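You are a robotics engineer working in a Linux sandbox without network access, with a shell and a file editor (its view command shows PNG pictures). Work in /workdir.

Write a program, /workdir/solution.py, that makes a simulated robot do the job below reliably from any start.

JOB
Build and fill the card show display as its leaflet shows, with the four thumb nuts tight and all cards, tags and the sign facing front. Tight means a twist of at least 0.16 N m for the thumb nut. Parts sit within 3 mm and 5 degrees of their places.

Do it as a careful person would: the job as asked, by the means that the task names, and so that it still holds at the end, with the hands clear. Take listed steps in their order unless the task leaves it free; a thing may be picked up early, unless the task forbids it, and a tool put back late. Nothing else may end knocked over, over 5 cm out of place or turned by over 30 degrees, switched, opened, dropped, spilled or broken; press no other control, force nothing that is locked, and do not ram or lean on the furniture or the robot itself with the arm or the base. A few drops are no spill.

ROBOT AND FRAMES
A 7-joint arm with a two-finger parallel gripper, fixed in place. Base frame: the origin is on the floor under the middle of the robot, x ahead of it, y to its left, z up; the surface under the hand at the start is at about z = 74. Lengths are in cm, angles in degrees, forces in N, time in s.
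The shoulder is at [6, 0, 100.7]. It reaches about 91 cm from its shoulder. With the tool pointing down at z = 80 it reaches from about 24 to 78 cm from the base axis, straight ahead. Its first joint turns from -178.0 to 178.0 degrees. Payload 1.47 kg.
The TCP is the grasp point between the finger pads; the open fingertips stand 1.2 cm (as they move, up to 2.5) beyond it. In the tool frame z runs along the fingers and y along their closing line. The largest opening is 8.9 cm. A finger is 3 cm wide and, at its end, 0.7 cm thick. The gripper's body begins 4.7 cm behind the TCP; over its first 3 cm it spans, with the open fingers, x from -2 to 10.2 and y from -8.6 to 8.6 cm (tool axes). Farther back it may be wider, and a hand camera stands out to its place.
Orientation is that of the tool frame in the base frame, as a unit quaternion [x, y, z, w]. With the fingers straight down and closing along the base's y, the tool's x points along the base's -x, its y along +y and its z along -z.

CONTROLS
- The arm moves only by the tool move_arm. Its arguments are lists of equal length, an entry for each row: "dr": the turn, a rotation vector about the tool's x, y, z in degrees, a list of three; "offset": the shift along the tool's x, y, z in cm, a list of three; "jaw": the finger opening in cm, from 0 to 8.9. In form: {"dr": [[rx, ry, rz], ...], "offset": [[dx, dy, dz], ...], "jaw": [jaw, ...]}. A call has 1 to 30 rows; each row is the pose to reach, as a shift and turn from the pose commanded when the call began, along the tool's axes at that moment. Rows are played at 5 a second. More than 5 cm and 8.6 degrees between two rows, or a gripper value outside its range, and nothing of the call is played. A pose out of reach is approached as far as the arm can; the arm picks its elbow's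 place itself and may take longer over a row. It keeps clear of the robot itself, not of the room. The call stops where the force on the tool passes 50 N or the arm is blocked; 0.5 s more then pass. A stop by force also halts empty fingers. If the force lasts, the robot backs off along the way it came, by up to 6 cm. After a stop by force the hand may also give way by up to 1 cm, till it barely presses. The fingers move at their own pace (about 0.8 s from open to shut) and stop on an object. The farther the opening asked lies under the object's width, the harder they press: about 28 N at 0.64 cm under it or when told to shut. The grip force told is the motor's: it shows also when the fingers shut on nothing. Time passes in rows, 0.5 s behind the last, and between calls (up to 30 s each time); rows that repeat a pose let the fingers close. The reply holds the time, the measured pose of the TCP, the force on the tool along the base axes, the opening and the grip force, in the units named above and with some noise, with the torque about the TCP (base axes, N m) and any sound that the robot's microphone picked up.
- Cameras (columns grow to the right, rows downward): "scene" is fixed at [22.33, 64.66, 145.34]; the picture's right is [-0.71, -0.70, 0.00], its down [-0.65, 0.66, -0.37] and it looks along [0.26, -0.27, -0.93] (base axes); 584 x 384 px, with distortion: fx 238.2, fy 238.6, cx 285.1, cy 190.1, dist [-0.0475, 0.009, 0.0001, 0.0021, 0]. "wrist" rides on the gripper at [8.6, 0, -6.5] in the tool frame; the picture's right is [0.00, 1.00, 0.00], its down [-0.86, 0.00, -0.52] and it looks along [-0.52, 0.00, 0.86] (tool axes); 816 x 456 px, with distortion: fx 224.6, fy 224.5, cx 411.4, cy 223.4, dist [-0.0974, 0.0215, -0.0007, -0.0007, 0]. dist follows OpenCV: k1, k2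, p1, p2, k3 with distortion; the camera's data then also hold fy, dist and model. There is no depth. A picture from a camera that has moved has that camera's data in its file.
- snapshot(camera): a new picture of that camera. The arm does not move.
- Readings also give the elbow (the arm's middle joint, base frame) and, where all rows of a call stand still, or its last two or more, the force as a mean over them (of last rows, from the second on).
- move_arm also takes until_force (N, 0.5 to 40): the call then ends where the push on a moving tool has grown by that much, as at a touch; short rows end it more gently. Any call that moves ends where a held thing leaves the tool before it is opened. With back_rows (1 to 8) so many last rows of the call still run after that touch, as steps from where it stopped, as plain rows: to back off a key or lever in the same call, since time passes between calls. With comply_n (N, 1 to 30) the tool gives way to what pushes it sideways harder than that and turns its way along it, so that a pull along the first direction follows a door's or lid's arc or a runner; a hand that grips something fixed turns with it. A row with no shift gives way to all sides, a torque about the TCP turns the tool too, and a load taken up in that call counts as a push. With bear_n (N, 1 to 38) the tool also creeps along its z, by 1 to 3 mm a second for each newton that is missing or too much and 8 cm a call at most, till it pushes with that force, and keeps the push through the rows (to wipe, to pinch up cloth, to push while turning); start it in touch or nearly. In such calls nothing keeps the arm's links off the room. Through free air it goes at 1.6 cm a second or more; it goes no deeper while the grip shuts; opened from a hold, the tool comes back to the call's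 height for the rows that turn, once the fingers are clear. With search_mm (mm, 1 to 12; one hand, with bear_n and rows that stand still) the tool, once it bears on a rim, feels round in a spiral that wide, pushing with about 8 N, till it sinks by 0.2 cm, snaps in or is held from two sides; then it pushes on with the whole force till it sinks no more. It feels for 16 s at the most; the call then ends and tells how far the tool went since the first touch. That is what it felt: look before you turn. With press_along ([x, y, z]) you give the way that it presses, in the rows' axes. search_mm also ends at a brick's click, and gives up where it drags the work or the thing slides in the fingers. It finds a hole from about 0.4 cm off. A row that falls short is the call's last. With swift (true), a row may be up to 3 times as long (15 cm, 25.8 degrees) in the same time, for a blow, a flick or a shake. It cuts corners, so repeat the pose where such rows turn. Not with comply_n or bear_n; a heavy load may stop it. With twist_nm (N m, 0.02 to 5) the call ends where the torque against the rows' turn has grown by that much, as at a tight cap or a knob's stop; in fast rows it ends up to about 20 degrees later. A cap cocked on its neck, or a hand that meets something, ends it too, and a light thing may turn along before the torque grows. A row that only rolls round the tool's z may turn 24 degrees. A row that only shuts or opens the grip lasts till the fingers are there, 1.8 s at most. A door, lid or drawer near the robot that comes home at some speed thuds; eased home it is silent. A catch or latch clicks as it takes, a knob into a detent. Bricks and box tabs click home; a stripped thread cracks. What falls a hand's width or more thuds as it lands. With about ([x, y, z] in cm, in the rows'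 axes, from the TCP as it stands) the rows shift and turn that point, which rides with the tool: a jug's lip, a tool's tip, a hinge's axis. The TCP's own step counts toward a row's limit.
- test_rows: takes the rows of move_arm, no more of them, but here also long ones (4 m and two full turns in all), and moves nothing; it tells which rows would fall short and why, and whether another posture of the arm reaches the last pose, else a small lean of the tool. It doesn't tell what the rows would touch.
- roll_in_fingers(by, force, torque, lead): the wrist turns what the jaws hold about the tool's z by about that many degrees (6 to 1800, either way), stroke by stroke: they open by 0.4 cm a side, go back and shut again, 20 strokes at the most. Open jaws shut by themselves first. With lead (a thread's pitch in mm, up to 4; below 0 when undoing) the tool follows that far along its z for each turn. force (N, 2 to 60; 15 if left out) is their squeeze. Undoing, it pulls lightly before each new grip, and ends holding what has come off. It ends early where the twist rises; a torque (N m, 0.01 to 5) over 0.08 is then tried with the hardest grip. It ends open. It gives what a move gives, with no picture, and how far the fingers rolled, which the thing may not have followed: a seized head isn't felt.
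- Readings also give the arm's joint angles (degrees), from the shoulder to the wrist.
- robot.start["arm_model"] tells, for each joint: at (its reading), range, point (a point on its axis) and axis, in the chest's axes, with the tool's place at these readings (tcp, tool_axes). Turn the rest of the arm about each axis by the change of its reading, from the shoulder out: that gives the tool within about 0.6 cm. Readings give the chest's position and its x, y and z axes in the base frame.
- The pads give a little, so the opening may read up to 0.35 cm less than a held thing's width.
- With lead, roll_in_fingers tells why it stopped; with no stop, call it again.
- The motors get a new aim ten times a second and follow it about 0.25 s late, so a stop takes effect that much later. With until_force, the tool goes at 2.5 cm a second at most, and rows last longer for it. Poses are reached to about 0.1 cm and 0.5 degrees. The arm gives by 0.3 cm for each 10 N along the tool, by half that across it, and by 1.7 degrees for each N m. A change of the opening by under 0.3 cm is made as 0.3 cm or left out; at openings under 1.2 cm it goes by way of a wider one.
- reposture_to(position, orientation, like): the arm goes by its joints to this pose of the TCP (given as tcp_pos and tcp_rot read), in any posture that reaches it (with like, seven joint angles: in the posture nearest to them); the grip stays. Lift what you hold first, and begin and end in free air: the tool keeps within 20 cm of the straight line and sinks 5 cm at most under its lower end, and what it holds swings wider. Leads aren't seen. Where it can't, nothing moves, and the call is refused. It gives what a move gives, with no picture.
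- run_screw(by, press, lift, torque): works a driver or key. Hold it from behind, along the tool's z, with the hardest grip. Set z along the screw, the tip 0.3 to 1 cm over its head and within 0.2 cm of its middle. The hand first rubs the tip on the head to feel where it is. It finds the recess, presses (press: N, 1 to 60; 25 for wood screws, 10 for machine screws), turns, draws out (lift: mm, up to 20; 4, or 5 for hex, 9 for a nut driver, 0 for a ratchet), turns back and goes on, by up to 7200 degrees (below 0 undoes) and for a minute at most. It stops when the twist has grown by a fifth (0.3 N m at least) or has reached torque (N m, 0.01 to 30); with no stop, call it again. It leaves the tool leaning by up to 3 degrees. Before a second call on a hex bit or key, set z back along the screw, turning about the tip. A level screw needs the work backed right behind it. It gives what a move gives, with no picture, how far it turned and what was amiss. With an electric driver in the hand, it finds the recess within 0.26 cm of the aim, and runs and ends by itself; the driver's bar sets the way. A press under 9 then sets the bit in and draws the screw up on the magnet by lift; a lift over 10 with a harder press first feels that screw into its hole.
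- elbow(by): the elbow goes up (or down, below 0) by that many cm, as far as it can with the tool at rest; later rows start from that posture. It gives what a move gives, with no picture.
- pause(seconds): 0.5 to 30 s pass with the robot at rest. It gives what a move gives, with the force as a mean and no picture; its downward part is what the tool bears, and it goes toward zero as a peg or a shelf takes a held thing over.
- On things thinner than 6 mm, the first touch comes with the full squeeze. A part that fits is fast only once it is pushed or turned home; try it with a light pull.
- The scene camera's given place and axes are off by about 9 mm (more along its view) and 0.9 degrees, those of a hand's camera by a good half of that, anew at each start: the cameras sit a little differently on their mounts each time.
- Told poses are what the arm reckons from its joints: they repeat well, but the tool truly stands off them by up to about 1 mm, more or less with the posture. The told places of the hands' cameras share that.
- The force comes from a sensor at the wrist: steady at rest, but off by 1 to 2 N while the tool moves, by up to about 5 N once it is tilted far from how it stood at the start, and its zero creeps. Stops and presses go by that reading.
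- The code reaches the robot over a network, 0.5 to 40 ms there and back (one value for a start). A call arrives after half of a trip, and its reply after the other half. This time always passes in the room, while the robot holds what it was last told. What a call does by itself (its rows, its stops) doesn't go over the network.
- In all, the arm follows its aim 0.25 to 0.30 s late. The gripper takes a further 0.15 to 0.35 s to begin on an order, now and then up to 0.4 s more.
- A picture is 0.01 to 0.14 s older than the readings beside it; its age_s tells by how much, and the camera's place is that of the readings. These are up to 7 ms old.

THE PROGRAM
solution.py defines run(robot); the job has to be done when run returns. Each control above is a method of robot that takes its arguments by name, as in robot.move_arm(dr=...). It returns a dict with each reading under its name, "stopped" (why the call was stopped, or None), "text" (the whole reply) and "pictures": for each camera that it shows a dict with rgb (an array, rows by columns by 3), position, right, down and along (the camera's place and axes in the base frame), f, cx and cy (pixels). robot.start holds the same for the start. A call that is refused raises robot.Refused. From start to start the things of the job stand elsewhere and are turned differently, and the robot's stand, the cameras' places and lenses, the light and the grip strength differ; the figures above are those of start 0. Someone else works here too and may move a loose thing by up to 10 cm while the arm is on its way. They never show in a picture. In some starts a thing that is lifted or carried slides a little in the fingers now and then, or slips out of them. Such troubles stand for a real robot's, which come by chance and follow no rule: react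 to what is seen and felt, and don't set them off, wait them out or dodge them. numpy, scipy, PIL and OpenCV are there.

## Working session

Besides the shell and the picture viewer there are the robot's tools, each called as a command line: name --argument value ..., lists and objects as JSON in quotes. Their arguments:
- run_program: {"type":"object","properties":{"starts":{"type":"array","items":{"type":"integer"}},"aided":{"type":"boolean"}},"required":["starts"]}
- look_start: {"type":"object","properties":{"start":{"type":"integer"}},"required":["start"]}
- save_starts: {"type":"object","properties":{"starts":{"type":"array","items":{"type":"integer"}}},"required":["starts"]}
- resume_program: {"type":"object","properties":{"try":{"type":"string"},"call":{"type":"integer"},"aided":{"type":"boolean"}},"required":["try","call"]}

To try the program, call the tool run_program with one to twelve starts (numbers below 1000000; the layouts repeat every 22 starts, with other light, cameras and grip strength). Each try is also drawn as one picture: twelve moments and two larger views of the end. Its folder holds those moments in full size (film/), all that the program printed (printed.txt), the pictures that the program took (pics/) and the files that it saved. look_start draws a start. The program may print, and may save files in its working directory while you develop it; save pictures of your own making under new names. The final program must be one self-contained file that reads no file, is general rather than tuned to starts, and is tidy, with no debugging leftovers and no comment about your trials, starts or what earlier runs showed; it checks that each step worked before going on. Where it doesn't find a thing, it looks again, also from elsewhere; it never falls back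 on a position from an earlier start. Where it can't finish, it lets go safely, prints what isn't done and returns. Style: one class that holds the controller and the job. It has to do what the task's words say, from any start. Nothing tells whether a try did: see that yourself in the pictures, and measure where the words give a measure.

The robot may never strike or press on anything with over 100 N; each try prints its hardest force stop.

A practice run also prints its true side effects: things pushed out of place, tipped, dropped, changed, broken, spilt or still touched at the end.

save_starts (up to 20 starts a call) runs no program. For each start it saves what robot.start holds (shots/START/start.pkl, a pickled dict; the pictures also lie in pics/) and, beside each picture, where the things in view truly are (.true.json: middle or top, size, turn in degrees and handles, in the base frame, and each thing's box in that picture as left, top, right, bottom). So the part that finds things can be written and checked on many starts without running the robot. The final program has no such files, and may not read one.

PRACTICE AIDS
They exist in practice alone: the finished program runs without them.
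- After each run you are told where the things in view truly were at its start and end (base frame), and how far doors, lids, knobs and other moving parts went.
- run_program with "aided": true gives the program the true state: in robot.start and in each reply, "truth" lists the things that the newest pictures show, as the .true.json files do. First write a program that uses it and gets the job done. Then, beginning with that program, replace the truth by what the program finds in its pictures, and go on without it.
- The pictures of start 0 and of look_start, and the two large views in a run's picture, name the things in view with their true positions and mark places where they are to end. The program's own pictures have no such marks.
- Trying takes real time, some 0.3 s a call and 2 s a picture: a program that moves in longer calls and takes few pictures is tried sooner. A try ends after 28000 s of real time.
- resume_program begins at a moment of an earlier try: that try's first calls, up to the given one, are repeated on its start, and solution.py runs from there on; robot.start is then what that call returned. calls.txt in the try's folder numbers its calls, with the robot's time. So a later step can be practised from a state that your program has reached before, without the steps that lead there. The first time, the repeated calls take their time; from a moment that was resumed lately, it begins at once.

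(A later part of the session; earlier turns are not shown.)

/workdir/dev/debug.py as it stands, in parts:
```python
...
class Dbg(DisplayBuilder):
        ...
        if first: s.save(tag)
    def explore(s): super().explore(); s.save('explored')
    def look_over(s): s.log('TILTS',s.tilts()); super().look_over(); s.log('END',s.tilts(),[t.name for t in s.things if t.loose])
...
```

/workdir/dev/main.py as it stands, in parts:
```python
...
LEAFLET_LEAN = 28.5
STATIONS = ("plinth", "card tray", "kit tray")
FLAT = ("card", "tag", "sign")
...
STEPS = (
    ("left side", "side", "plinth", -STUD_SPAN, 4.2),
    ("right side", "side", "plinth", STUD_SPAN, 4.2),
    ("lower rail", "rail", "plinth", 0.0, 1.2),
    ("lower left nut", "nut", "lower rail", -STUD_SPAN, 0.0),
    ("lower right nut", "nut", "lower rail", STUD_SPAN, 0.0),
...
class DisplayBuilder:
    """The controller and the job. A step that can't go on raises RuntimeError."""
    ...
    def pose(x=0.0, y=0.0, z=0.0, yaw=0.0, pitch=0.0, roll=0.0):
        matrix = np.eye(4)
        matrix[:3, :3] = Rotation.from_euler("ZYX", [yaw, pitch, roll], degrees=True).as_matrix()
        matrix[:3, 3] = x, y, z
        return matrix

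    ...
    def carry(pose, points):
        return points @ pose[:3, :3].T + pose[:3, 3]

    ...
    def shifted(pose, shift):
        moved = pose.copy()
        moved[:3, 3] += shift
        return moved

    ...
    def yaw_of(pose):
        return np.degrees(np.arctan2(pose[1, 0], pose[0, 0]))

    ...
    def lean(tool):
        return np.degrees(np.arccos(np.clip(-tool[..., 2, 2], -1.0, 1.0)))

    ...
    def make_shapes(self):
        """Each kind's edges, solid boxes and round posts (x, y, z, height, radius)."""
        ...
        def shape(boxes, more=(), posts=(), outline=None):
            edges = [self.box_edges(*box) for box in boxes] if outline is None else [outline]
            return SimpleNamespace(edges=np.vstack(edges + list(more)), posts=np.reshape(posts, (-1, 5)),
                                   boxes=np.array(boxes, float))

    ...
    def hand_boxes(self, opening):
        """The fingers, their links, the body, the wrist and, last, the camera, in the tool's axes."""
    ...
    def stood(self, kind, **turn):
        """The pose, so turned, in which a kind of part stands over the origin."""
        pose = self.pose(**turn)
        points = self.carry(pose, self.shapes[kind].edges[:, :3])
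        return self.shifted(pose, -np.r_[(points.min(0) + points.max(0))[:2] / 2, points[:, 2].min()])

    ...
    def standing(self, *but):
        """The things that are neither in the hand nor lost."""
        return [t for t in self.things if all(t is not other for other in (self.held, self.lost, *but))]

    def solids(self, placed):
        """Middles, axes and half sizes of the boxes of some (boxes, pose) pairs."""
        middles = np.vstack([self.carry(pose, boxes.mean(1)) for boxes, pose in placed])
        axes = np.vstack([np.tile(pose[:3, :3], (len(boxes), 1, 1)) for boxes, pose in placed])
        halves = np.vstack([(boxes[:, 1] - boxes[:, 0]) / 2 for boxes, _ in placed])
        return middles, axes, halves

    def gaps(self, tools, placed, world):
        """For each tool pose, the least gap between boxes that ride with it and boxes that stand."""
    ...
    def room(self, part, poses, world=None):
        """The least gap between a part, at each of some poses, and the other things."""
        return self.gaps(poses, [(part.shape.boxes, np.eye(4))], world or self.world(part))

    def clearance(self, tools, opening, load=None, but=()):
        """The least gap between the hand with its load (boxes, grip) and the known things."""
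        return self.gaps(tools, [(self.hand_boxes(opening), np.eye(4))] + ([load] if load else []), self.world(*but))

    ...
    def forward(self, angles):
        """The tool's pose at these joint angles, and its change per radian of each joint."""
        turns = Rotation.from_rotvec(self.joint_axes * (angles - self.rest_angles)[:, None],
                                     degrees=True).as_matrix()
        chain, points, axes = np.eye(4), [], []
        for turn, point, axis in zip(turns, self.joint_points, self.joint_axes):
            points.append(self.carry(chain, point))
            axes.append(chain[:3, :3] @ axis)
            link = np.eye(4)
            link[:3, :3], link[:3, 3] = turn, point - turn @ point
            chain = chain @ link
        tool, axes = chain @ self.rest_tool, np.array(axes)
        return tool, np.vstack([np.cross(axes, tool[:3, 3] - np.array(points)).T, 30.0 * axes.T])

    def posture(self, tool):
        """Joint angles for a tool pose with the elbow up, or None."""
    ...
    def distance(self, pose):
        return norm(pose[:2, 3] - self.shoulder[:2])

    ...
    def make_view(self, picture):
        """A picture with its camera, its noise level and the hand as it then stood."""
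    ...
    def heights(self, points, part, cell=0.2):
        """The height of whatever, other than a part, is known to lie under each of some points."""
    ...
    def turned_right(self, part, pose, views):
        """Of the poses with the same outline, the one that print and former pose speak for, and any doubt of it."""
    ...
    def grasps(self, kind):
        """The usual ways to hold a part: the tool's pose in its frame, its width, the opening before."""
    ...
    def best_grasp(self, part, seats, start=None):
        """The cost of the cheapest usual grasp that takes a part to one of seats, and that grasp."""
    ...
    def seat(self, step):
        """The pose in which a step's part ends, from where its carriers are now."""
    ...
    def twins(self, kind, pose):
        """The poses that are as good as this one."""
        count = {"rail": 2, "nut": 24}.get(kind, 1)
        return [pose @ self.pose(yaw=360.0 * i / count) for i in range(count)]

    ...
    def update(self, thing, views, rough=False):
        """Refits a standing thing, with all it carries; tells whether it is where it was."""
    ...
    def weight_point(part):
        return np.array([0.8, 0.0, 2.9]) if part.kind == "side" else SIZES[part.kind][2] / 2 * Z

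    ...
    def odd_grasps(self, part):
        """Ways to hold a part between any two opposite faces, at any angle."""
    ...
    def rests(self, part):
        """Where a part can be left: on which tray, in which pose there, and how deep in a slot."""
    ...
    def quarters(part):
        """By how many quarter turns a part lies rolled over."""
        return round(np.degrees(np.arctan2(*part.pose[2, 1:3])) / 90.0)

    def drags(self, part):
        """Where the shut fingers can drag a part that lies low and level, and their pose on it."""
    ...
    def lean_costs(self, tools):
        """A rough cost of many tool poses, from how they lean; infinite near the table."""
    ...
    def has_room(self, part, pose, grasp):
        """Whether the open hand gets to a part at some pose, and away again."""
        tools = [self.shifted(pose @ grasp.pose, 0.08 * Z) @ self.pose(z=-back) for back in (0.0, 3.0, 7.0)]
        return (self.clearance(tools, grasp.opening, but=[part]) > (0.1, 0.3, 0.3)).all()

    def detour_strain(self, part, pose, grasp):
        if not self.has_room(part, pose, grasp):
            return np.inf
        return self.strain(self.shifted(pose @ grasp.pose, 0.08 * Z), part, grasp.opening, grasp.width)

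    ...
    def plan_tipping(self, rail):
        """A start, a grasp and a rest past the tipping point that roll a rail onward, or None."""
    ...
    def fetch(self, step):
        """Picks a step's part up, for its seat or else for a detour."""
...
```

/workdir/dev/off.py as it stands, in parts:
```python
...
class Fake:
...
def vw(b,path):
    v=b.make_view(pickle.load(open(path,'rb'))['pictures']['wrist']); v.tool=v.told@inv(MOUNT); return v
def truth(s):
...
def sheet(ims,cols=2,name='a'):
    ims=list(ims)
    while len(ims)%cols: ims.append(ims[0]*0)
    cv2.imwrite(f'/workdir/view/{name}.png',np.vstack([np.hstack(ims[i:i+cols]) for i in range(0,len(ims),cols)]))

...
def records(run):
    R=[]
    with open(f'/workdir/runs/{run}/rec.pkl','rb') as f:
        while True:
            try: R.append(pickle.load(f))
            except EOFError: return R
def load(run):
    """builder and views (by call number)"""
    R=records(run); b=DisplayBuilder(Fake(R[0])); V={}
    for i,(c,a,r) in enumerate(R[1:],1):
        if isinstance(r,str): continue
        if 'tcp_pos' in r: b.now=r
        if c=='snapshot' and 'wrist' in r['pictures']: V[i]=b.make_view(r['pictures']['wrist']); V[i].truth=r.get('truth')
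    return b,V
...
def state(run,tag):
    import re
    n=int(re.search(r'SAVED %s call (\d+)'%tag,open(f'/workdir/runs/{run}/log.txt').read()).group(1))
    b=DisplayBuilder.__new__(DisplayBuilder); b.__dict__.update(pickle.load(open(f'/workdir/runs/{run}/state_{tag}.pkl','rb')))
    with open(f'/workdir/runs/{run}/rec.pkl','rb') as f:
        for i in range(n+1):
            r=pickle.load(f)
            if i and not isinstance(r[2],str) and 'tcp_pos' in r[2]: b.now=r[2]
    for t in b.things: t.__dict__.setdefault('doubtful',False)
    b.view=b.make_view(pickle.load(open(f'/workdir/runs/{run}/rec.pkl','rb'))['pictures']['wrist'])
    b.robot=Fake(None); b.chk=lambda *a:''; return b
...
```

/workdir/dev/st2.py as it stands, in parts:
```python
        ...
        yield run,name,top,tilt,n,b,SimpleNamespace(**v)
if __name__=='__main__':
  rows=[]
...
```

```bash
cd /workdir; cat > dev/mc.py <<'E'
"""mc.py gen n | run [idx..] : fallen parts and whether there is a plan for them"""
from off import *
import copy,glob
RUNS=[os.path.basename(d) for d in sorted(glob.glob('/workdir/runs/037_*')+glob.glob('/workdir/runs/042_*')) if os.path.exists(d+'/state_orange_card.pkl')]
_c={}
def before(run,i):
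    tag='explored' if i==0 else STEPS[i-1][0].replace(' ','_')
    b=DisplayBuilder.__new__(DisplayBuilder); b.__dict__.update(pickle.load(open(f'/workdir/runs/{run}/state_{tag}.pkl','rb')))
    if run not in _c: _c[run]=pickle.load(open(f'/workdir/runs/{run}/rec.pkl','rb'))
    b.now=_c[run]; b.shapes=b.make_shapes(); b.unreached=[]
    for t in b.things: t.shape=b.shapes[t.kind]; t.__dict__.setdefault('doubtful',False)
    b.view=b.make_view(_c[run]['pictures']['wrist']); b.robot=Fake(None); b.chk=lambda *a:''; b.now=dict(b.now); b.now['joint angles']=[0]*7
    return b
def part_of(b,i,k=0):
    P=[t for t in b.things if t.kind==STEPS[i][1] and t.name in (None,STEPS[i][0])]
    return P[k%len(P)]
def rest(b,part,pose,rng,tip=True):
    mid=b.weight_point(part); out=part.shape.edges[:,:3]; c=b.carry(pose,mid); R=pose[:3,:3]
    for sig in (0.2,0.1,0.04,0.015) if tip else (0,):
        v=rng.normal(0,sig,(400,3))*[1,1,0]; v[0]=0
        Rs=Rotation.from_rotvec(v).as_matrix()@R; pts=c+(out-mid)@Rs.transpose(0,2,1)
        rise=(b.heights(pts,part,0.1)-pts[...,2]).max(1); k=np.argmin(rise+0.02*norm(v,axis=1)); R=Rs[k]; c=c+rise[k]*Z
    P=np.eye(4); P[:3,:3]=R; P[:3,3]=c-R@mid; return P
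def gen(n,seed=0):
    rng=np.random.default_rng(seed); L=[]
    while len(L)<n:
        run=rng.choice(RUNS); i=int(rng.integers(18)); b=before(run,i); k=int(rng.integers(4)); part=part_of(b,i,k)
        if part.kind=='rail' and rng.random()<.0: continue
        a,z=part.pose[:3,3],b.seat(STEPS[i])[:3,3]
        for _ in range(30):
            u=rng.uniform(0,1)**1.7; p=a+u*(z-a)+rng.normal(0,{'card':5,'rail':2}.get(part.kind,3),3)
            roll={'nut':rng.choice([0,48,90,180],p=[.4,.15,.15,.3]),'rail':rng.choice([0,0,90,-90,180])}.get(part.kind,rng.choice([90,-90]))
            yaw=b.yaw_of(part.pose)+(rng.normal(0,20) if part.kind=='rail' else rng.uniform(-180,180))
            P=rest(b,part,b.pose(p[0],p[1],80,yaw)@b.stood(part.kind,roll=roll),rng,part.kind!='nut')
            c=b.carry(P,b.weight_point(part)); pts=b.carry(P,part.shape.edges[:,:3]); h=b.heights(pts,part,.1); touch=pts[pts[:,2]-h<.12]
            if c[2]>82 or len(touch)<2: continue
            if part.kind=='nut':
                if np.ptp(h[pts[:,2]<pts[:,2].min()+.3])>.1 or abs(pts[:,2].min()-b.heights(c[None],part)[0])>.1: continue
            else:
                hull=cv2.convexHull((touch[:,:2]-c[:2]).astype(np.float32))
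                if cv2.pointPolygonTest(hull,(0.,0.),True)<-.1 or abs(P[2,1])<.75 and part.kind!='rail': continue
            if b.room(part,[b.shifted(P,.1*Z)])[0]<-.25 : continue
            L.append((str(run),i,k,P)); break
    return L
def setup(case):
    run,i,k,P=case; b=before(run,i); part=part_of(b,i,k)
    if part.kind=='nut': P=b.turned_right(part,P,[])[0]
    part.pose,part.carrier=P,None
    for t in b.things:
        if t is not part and t.kind==part.kind and t.name is None: t.name='other'
    return b,part,STEPS[i]
def outcome(case):
    b,part,step=setup(case); res=[]
    class D(Exception): pass
    def pick(s,p,g): raise D('room' if p is not part else 'usual' if s.detour is None else 'detour')
    def drag(s,p,w): raise D('drag')
    def shove(s,p,w): raise D('shove')
    DisplayBuilder.pick=pick; DisplayBuilder.drag=drag; DisplayBuilder.shove=shove; DisplayBuilder.log=lambda *a:None
    try: b.fetch(step)
    except D as d: return str(d)
    except RuntimeError as e: return 'NONE'
def top(case,size=330,R=17):
    b,part,step=setup(case); c=b.carry(part.pose,b.weight_point(part)); im=np.full((size,size,3),60,np.uint8); k=size/2/R
    sg=np.array(list(itertools.product((-1.,1.),repeat=3))); B=[]
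    for t in b.things:
        for m,ax,h in zip(*b.solids([(t.shape.boxes,t.pose)])): B.append((m+(sg*h)@ax.T,t))
    for box,t in sorted(B,key=lambda x:x[0][:,2].max()+(99 if x[1] is part else -50*(x[1].kind=='leaflet'))):
        uv=np.c_[size/2-(box[:,1]-c[1])*k,size/2-(box[:,0]-c[0])*k]; g=int(min(255,90+(box[:,2].max()-74)*16))
        H=cv2.convexHull(np.rint(uv).astype(np.int32)); cv2.fillConvexPoly(im,H,(0,0,255) if t is part else (90,40,40) if t.kind=='leaflet' else (g,g,g)); cv2.polylines(im,[H],True,(0,0,0))
    return im,'%s z%.1f t%d d%d'%(part.kind,c[2],np.degrees(np.arccos(part.pose[2,2])),b.distance(part.pose))
if __name__=='__main__':
    if sys.argv[1]=='gen':
        L=[]
        b=before('042_start157',10); t=part_of(b,10); P=b.pose(32.9,48.3,b.table,-63)@b.stood('tag',roll=90); L.append(('042_start157',10,0,P))
        b=before('042_start164',7); P=b.named['kit tray'].pose@b.pose(-2-1.4-.45-1.25,6,.9,90+90)@b.pose(yaw=0)@b.stood('nut',roll=90,yaw=0); L.append(('042_start164',7,0,P))
        pickle.dump(L+gen(int(sys.argv[2])),open('/workdir/dev/mc.pkl','wb'))
    L=pickle.load(open('/workdir/dev/mc.pkl','rb'))
    if sys.argv[1]=='run':
        for n in eval(sys.argv[2]):
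            t=time.time(); o=outcome(L[n]); print(n,STEPS[L[n][1]][1],o,'%.0f'%(time.time()-t),flush=True)
    if sys.argv[1]=='show':
        ims=[]
        for n in eval(sys.argv[2]):
            im,tx=top(L[n]); cv2.putText(im,'%d %s'%(n,tx),(3,14),0,.45,(0,255,255)); ims.append(im)
        sheet(ims,5)
E
export OMP_NUM_THREADS=1 OPENBLAS_NUM_THREADS=1; time python3 dev/mc.py gen 300; python3 dev/mc.py run "range(2)"; python3 dev/mc.py show "range(15)"
```

```text
0 tag NONE 4
1 nut NONE 4
real	0m24.074s
user	0m23.058s
sys	0m0.261s
/workdir/dev/mc.py:70: RuntimeWarning: invalid value encountered in arccos
  return im,'%s z%.1f t%d d%d'%(part.kind,c[2],np.degrees(np.arccos(part.pose[2,2])),b.distance(part.pose))
Traceback (most recent call last):
  File "/workdir/dev/mc.py", line 84, in <module>
    im,tx=top(L[n]); cv2.putText(im,'%d %s'%(n,tx),(3,14),0,.45,(0,255,255)); ims.append(im)
          ~~~^^^^^^
  File "/workdir/dev/mc.py", line 70, in top
    return im,'%s z%.1f t%d d%d'%(part.kind,c[2],np.degrees(np.arccos(part.pose[2,2])),b.distance(part.pose))
              ~~~~~~~~~~~~~~~~~~^~~~~~~~~~~~~~~~~~~~~~~~~~~~~~~~~~~~~~~~~~~~~~~~~~~~~~~~~~~~~~~~~~~~~~~~~~~~~
ValueError: cannot convert float NaN to integer
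```

View /workdir/view/a.png

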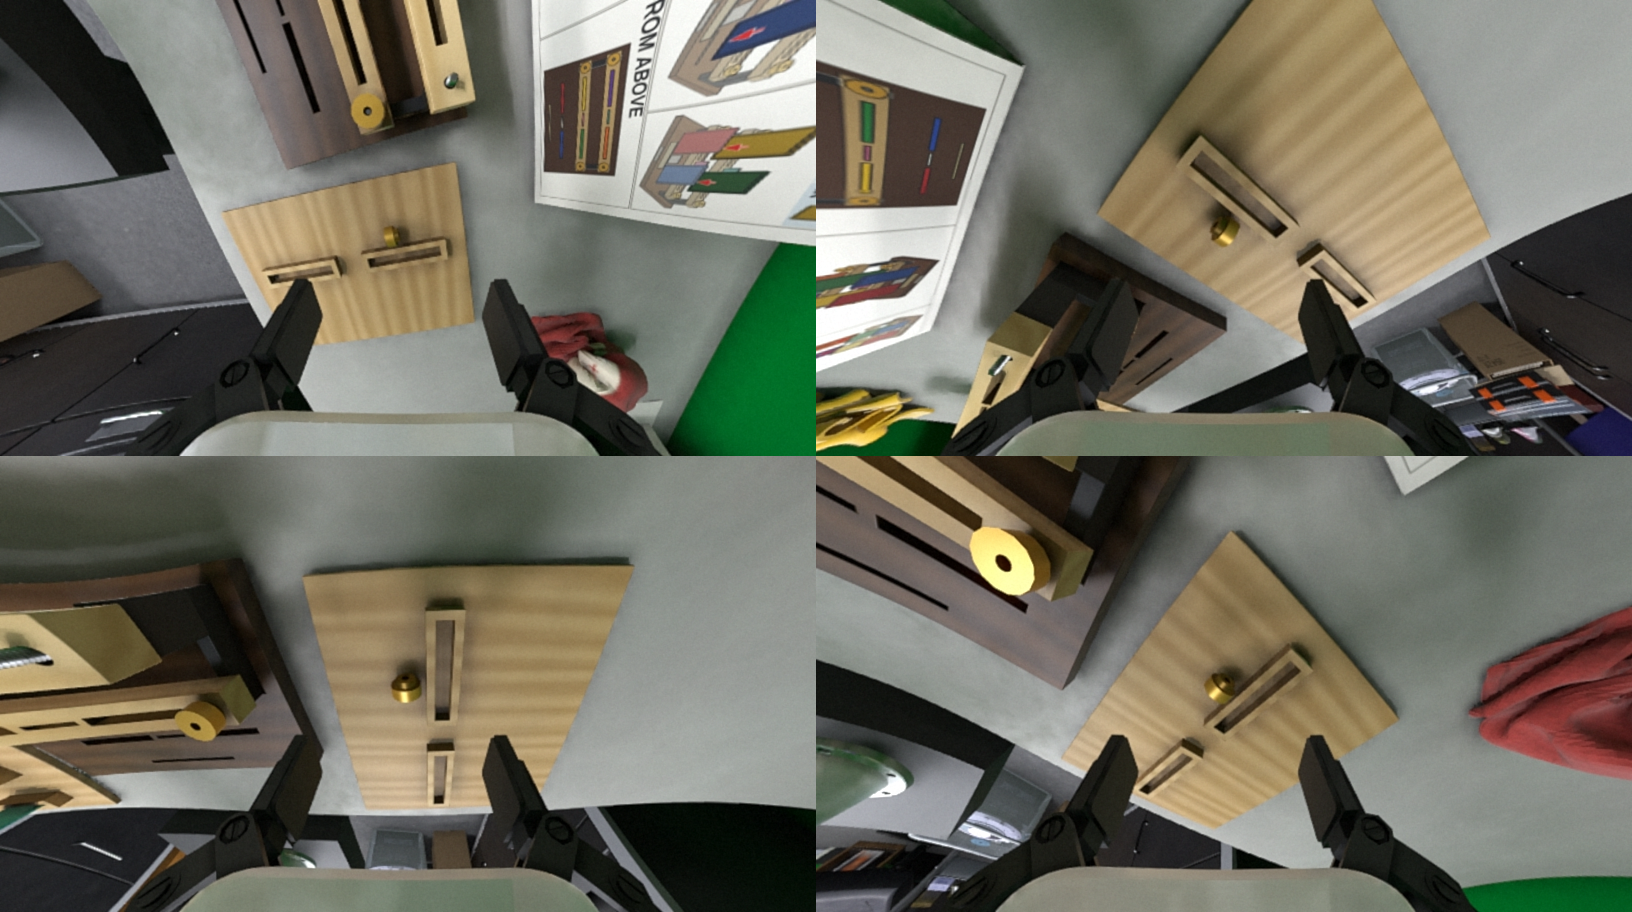

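```bash
cd /workdir; sed -i 's/np.arccos(part.pose\[2,2\])/np.arccos(np.clip(part.pose[2,2],-1,1))/' dev/mc.py
cat > dev/mcr.sh <<'E'
#!/bin/bash
# mcr.sh out list : two workers
cd /workdir; export OMP_NUM_THREADS=1 OPENBLAS_NUM_THREADS=1
python3 dev/mc.py run "list($2)[0::2]" > /tmp/mc_a.txt 2>&1 &
sleep 1; python3 dev/mc.py run "list($2)[1::2]" > /tmp/mc_b.txt 2>&1; wait
sort -n /tmp/mc_a.txt /tmp/mc_b.txt > dev/$1
awk '{print $2,$3}' dev/$1 | sort | uniq -c | awk '{printf "%s:%s=%s ",$2,$3,$1}'; echo; awk '$3=="NONE"{printf "%s,",$1}' dev/$1; echo; awk '$4>m{m=$4} END{print "max time",m}' dev/$1
E
chmod +x dev/mcr.sh; time dev/mcr.sh mc0.txt "range(302)"
```

```text
Still running in the background as job /tmp/bash_jobs.1000/ce64a0f811ee (pid 15097).
```

```bash
cat /tmp/mc_a.txt /tmp/mc_b.txt | awk '{print $2,$3}' | sort | uniq -c; cat /tmp/mc_a.txt /tmp/mc_b.txt | sort -n | awk '$3=="NONE"{printf "%s,",$1}'; cd /workdir; python3 dev/mc.py show "[$(cat /tmp/mc_a.txt /tmp/mc_b.txt | sort -n | awk '$3=="NONE"{printf "%s,",$1}')][:20]"
```

```text
     60 card detour
      3 card drag
      5 card room
      4 nut NONE
     26 nut detour
      1 nut drag
     23 nut usual
      2 rail NONE
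     12 rail detour
     11 rail usual
      2 side NONE
     21 side detour
      2 sign NONE
     14 sign detour
      2 tag NONE
     26 tag detour
0,1,3,54,64,79,121,131,147,187,190,197,
```

View /workdir/view/a.png

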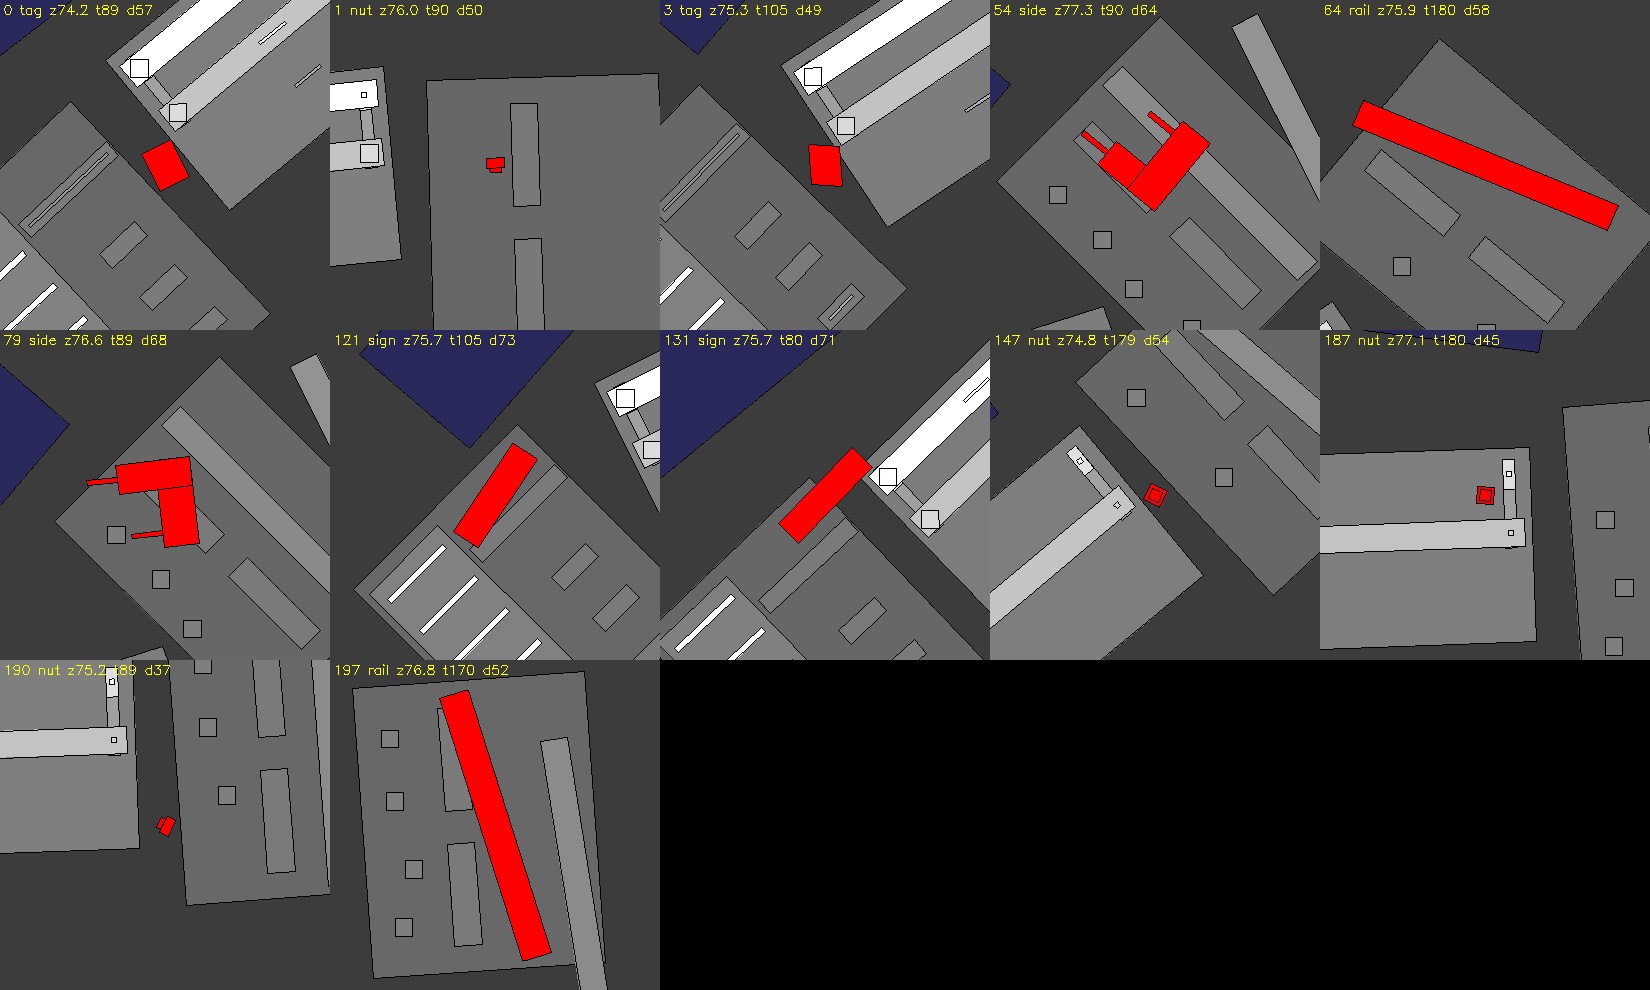

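```bash
cd /workdir; cat > dev/why.py <<'E'
from mc import *
L=pickle.load(open('/workdir/dev/mc.pkl','rb'))
for n in eval(sys.argv[1]):
    b,part,step=setup(L[n]); b.log=lambda *a:None
    seats=[] if part.kind=='nut' else b.twins(part.kind,b.seat(step))
    G=b.grasps(part.kind)+b.odd_grasps(part); R=b.rests(part); GP=np.array([g.pose for g in G])
    def feas(pose):
        c=b.lean_costs(pose@GP); ok=[k for k in np.flatnonzero(np.isfinite(c)) if b.has_room(part,pose,G[k])]
        return int(np.isfinite(c).sum()),len(ok),[k for k in ok if np.isfinite(b.detour_strain(part,pose,G[k]))]
    a,r,ok=feas(part.pose); D=b.drags(part)
    fin=[np.isfinite(b.best_grasp(part,seats,x.tray.pose@x.pose)[0]) for x in R]
    print(n,step[0],'grasps',len(G),'lean-ok',a,'room',r,'ok',len(ok),'| rests',len(R),'slots',sum(x.depth>0 for x in R),'finish',sum(fin),'| drags',len(D),sum(np.isfinite(d.cost) for d in D),[ (round(norm(d.shift),1)) for d in D if np.isfinite(d.cost)][:12],flush=True)
    if ok: print('   puts',sum(np.isfinite(b.lean_costs((x.tray.pose@x.pose@G[k].pose)[None])[0]) and np.isfinite(b.detour_strain(part,x.tray.pose@x.pose,G[k])) for x in R for k in ok[::1+len(ok)//12]))
E
sleep 100; cat /tmp/bash_jobs.1000/ce64a0f811ee/stdout; OMP_NUM_THREADS=1 python3 dev/why.py "[0,3,54,79,121,131,147,187,190]"
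```

```text
0 teal tag grasps 8236 lean-ok 628 room 0 ok 0 | rests 58 slots 6 finish 6 | drags 0 0 []
3 pink tag grasps 8236 lean-ok 886 room 0 ok 0 | rests 48 slots 4 finish 4 | drags 0 0 []
54 right side grasps 5085 lean-ok 471 room 204 ok 72 | rests 4 slots 4 finish 4 | drags 0 0 []
   puts 0
79 right side grasps 5085 lean-ok 486 room 238 ok 67 | rests 4 slots 4 finish 4 | drags 0 0 []
   puts 0
121 sign grasps 5528 lean-ok 492 room 8 ok 0 | rests 50 slots 14 finish 8 | drags 7 0 []
131 sign grasps 5528 lean-ok 507 room 30 ok 0 | rests 50 slots 14 finish 6 | drags 3 0 []
147 lower right nut grasps 856 lean-ok 162 room 0 ok 0 | rests 64 slots 0 finish 32 | drags 3 0 []
187 lower left nut grasps 856 lean-ok 250 room 0 ok 0 | rests 64 slots 0 finish 32 | drags 20 0 []
190 lower left nut grasps 856 lean-ok 196 room 21 ok 0 | rests 64 slots 0 finish 32 | drags 0 0 []
```

```bash
cd /workdir; cat /tmp/bash_jobs.1000/ce64a0f811ee/stdout; cat > dev/why2.py <<'E'
from mc import *
L=pickle.load(open('/workdir/dev/mc.pkl','rb'))
for n in eval(sys.argv[1]):
    b,part,step=setup(L[n]); b.log=lambda *a:None
    G=b.grasps(part.kind)+b.odd_grasps(part); GP=np.array([g.pose for g in G]); c=b.lean_costs(part.pose@GP); out=[]
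    for k in np.flatnonzero(np.isfinite(c)):
        tools=[b.shifted(part.pose@G[k].pose,.08*Z)@b.pose(z=-back) for back in (0,3,7)]
        cl=b.clearance(tools,G[k].opening,but=[part]); out.append(((cl-[.1,.3,.3]).min(),k,cl,tools))
    out.sort(key=lambda o:-o[0]); print(n,part.kind)
    for m,k,cl,tools in out[:4]:
        T=tools[int(np.argmin(cl-[.1,.3,.3]))]; HB=b.hand_boxes(G[k].opening)
        w=min((b.gaps([T],[(HB[i:i+1],np.eye(4))],[(t.shape.boxes,t.pose)])[0],i,t.name or t.kind) for i in range(len(HB)) for t in b.standing(part))
        print('  ',round(m,2),cl,'w',G[k].width,'lean %d'%b.lean(tools[0]),w,b.detour_strain(part,part.pose,G[k]),b.posture(tools[0]))
E
OMP_NUM_THREADS=1 python3 dev/why2.py "[0,3,147,190]"
```

```text
0 tag
   -0.1 [0.  0.6 0.9] w 4.2 lean 0 (np.float64(0.0038762865071175767), 2, 'plinth') inf [ 60.96  31.84  -0.   108.52  -0.    39.63 -56.02]
   -0.1 [0.   0.47 0.9 ] w 4.2 lean 0 (np.float64(0.0037307856045982746), 2, 'plinth') inf [ 60.96  32.06  -0.   108.52  -0.    39.41 -56.02]
   -0.23 [-0.13  0.4   0.8 ] w 4.2 lean 0 (np.float64(-0.12662295805187873), 0, 'plinth') inf [ 60.79  31.67  -0.   108.81  -0.    39.51 -56.2 ]
   -0.29 [-0.19  0.4   0.71] w 4.2 lean 0 (np.float64(-0.19137240994788574), 2, 'plinth') inf [ 60.79  31.89  -0.   108.82  -0.    39.29 -56.2 ]
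3 tag
   -0.15 [-0.05  0.83  1.72] w 4.2 lean 15 (np.float64(-0.04793181254748191), 0, 'card tray') inf [  73.35   19.34   -0.04  129.09  -30.28   26.66 -174.98]
   -0.15 [-0.05  0.83  1.72] w 4.2 lean 15 (np.float64(-0.04793181254748191), 1, 'card tray') inf [ 73.35  19.33  -0.04 129.1  -30.29  26.66   5.02]
   -0.19 [-0.09  0.18  0.31] w 3.4 lean 40 (np.float64(-0.08746430122715321), 0, 'lower rail') inf [ 84.05  37.68  -0.01 100.01 -35.33  70.92  99.98]
   -0.28 [-0.05  0.83  0.02] w 3.4 lean 30 (np.float64(0.01759899784140373), 13, 'green card') inf [ 78.7   37.8   -0.    96.74 -21.66  70.66 -90.36]
147 nut
   -0.25 [-0.15  0.68  1.43] w 2.5 lean 0 (np.float64(-0.152623946932815), 7, 'lower rail') inf [ 24.51  31.36  -0.   107.66  -0.    40.97  49.08]
   -0.25 [-0.15  0.68  1.43] w 2.5 lean 0 (np.float64(-0.15262394693281678), 6, 'lower rail') inf [  24.5    31.35   -0.    107.68   -0.     40.96 -130.93]
   -0.29 [-0.19  0.68  0.99] w 2.5 lean 0 (np.float64(-0.18717670241937268), 1, 'kit tray') inf [  24.5    31.86   -0.    107.72   -0.     40.42 -130.93]
   -0.29 [-0.19  0.68  0.99] w 2.5 lean 0 (np.float64(-0.18717670241937268), 0, 'kit tray') inf [ 24.51  31.87  -0.   107.69  -0.    40.43  49.08]
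190 nut
   0.03 [0.13 1.56 5.11] w 2.5 lean 0 (np.float64(0.12720905138551675), 0, 'kit tray') inf [-34.3    5.45  -0.   148.46  -0.    26.08 -98.42]
   0.03 [0.13 1.56 5.11] w 2.5 lean 0 (np.float64(0.12720905138551675), 1, 'kit tray') inf [-34.29   5.43  -0.   148.49  -0.    26.07  81.58]
   0.03 [0.13 1.56 5.37] w 2.5 lean 0 (np.float64(0.12696747582578072), 0, 'kit tray') inf [-35.2    5.59  -0.   148.27  -0.    26.13 -99.33]
   0.03 [0.13 1.56 5.37] w 2.5 lean 0 (np.float64(0.12696747582578072), 1, 'kit tray') inf [-35.2    5.57  -0.   148.3   -0.    26.12  80.68]
```

```bash
cat /tmp/bash_jobs.1000/ce64a0f811ee/stdout /tmp/bash_jobs.1000/ce64a0f811ee/rc; tail -2 /tmp/mc_a.txt /tmp/mc_b.txt; cat /tmp/mc_a.txt /tmp/mc_b.txt | sort -k4 -n | tail -4; cat /tmp/mc_a.txt /tmp/mc_b.txt | sort -n | awk '$3=="NONE"{printf "%s:%s ",$1,$2}'
```

```text
151 tag detour 34
134 sign detour 37
256 sign detour 38
265 tag detour 38
0:tag 1:nut 3:tag 54:side 64:rail 79:side 121:sign 131:sign 147:nut 187:nut 190:nut 197:rail 236:rail 282:side 284:rail 294:side 298:rail cat: /tmp/bash_jobs.1000/ce64a0f811ee/rc: No such file or directory
tail: option used in invalid context -- 2
```

```bash
cd /workdir; cat /tmp/bash_jobs.1000/ce64a0f811ee/stdout; cat > dev/why3.py <<'E'
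from mc import *
L=pickle.load(open('/workdir/dev/mc.pkl','rb'))
for n in eval(sys.argv[1]):
    b,rail,step=setup(L[n]); b.log=lambda *a:None; calls=[]
    ds=b.detour_strain
    def spy(p,pose,g):
        r=ds(p,pose,g); calls.append((r,b.has_room(p,pose,g))); return r
    b.detour_strain=spy
    r=b.plan_tipping(rail) if rail.pose[2,2]<.7 else 'upright'
    print(n,step[0],b.quarters(rail),rail.pose[2,:3],'take',[(round(c,1),bool(h)) for c,h in calls[:6]],'leave',len(calls)-6,sum(h for c,h in calls[6:]),sum(np.isfinite(c) for c,h in calls[6:]))
E
OMP_NUM_THREADS=1 python3 dev/why3.py "[64,197,236,284,298]"; python3 dev/mc.py show "[236,284,298,282,294]"
```

```text
64 upper rail 2 [ 0.  0. -1.] take [(np.float64(0.6), True), (np.float64(0.3), True), (np.float64(0.6), True), (np.float64(0.3), True), (np.float64(0.6), True), (np.float64(0.3), True)] leave 354 34 0
197 lower rail -2 [ 0.04 -0.16 -0.99] take [(np.float64(0.6), True), (np.float64(0.3), True), (np.float64(0.6), True), (np.float64(0.3), True), (np.float64(0.6), True), (np.float64(0.4), True)] leave 186 0 0
236 lower rail 2 [ 0.  0. -1.] take [(np.float64(0.7), True), (np.float64(0.2), True), (np.float64(0.7), True), (np.float64(0.2), True), (np.float64(0.7), True), (np.float64(0.2), True)] leave 204 0 0
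284 lower rail 2 [ 0.  0. -1.] take [(np.float64(0.7), True), (np.float64(0.2), True), (np.float64(0.7), True), (np.float64(0.2), True), (np.float64(0.7), True), (np.float64(0.2), True)] leave 150 0 0
298 lower rail 2 [ 0.03  0.16 -0.99] take [(inf, False), (inf, False), (inf, False), (inf, False), (inf, False), (inf, False)] leave 198 0 0
```

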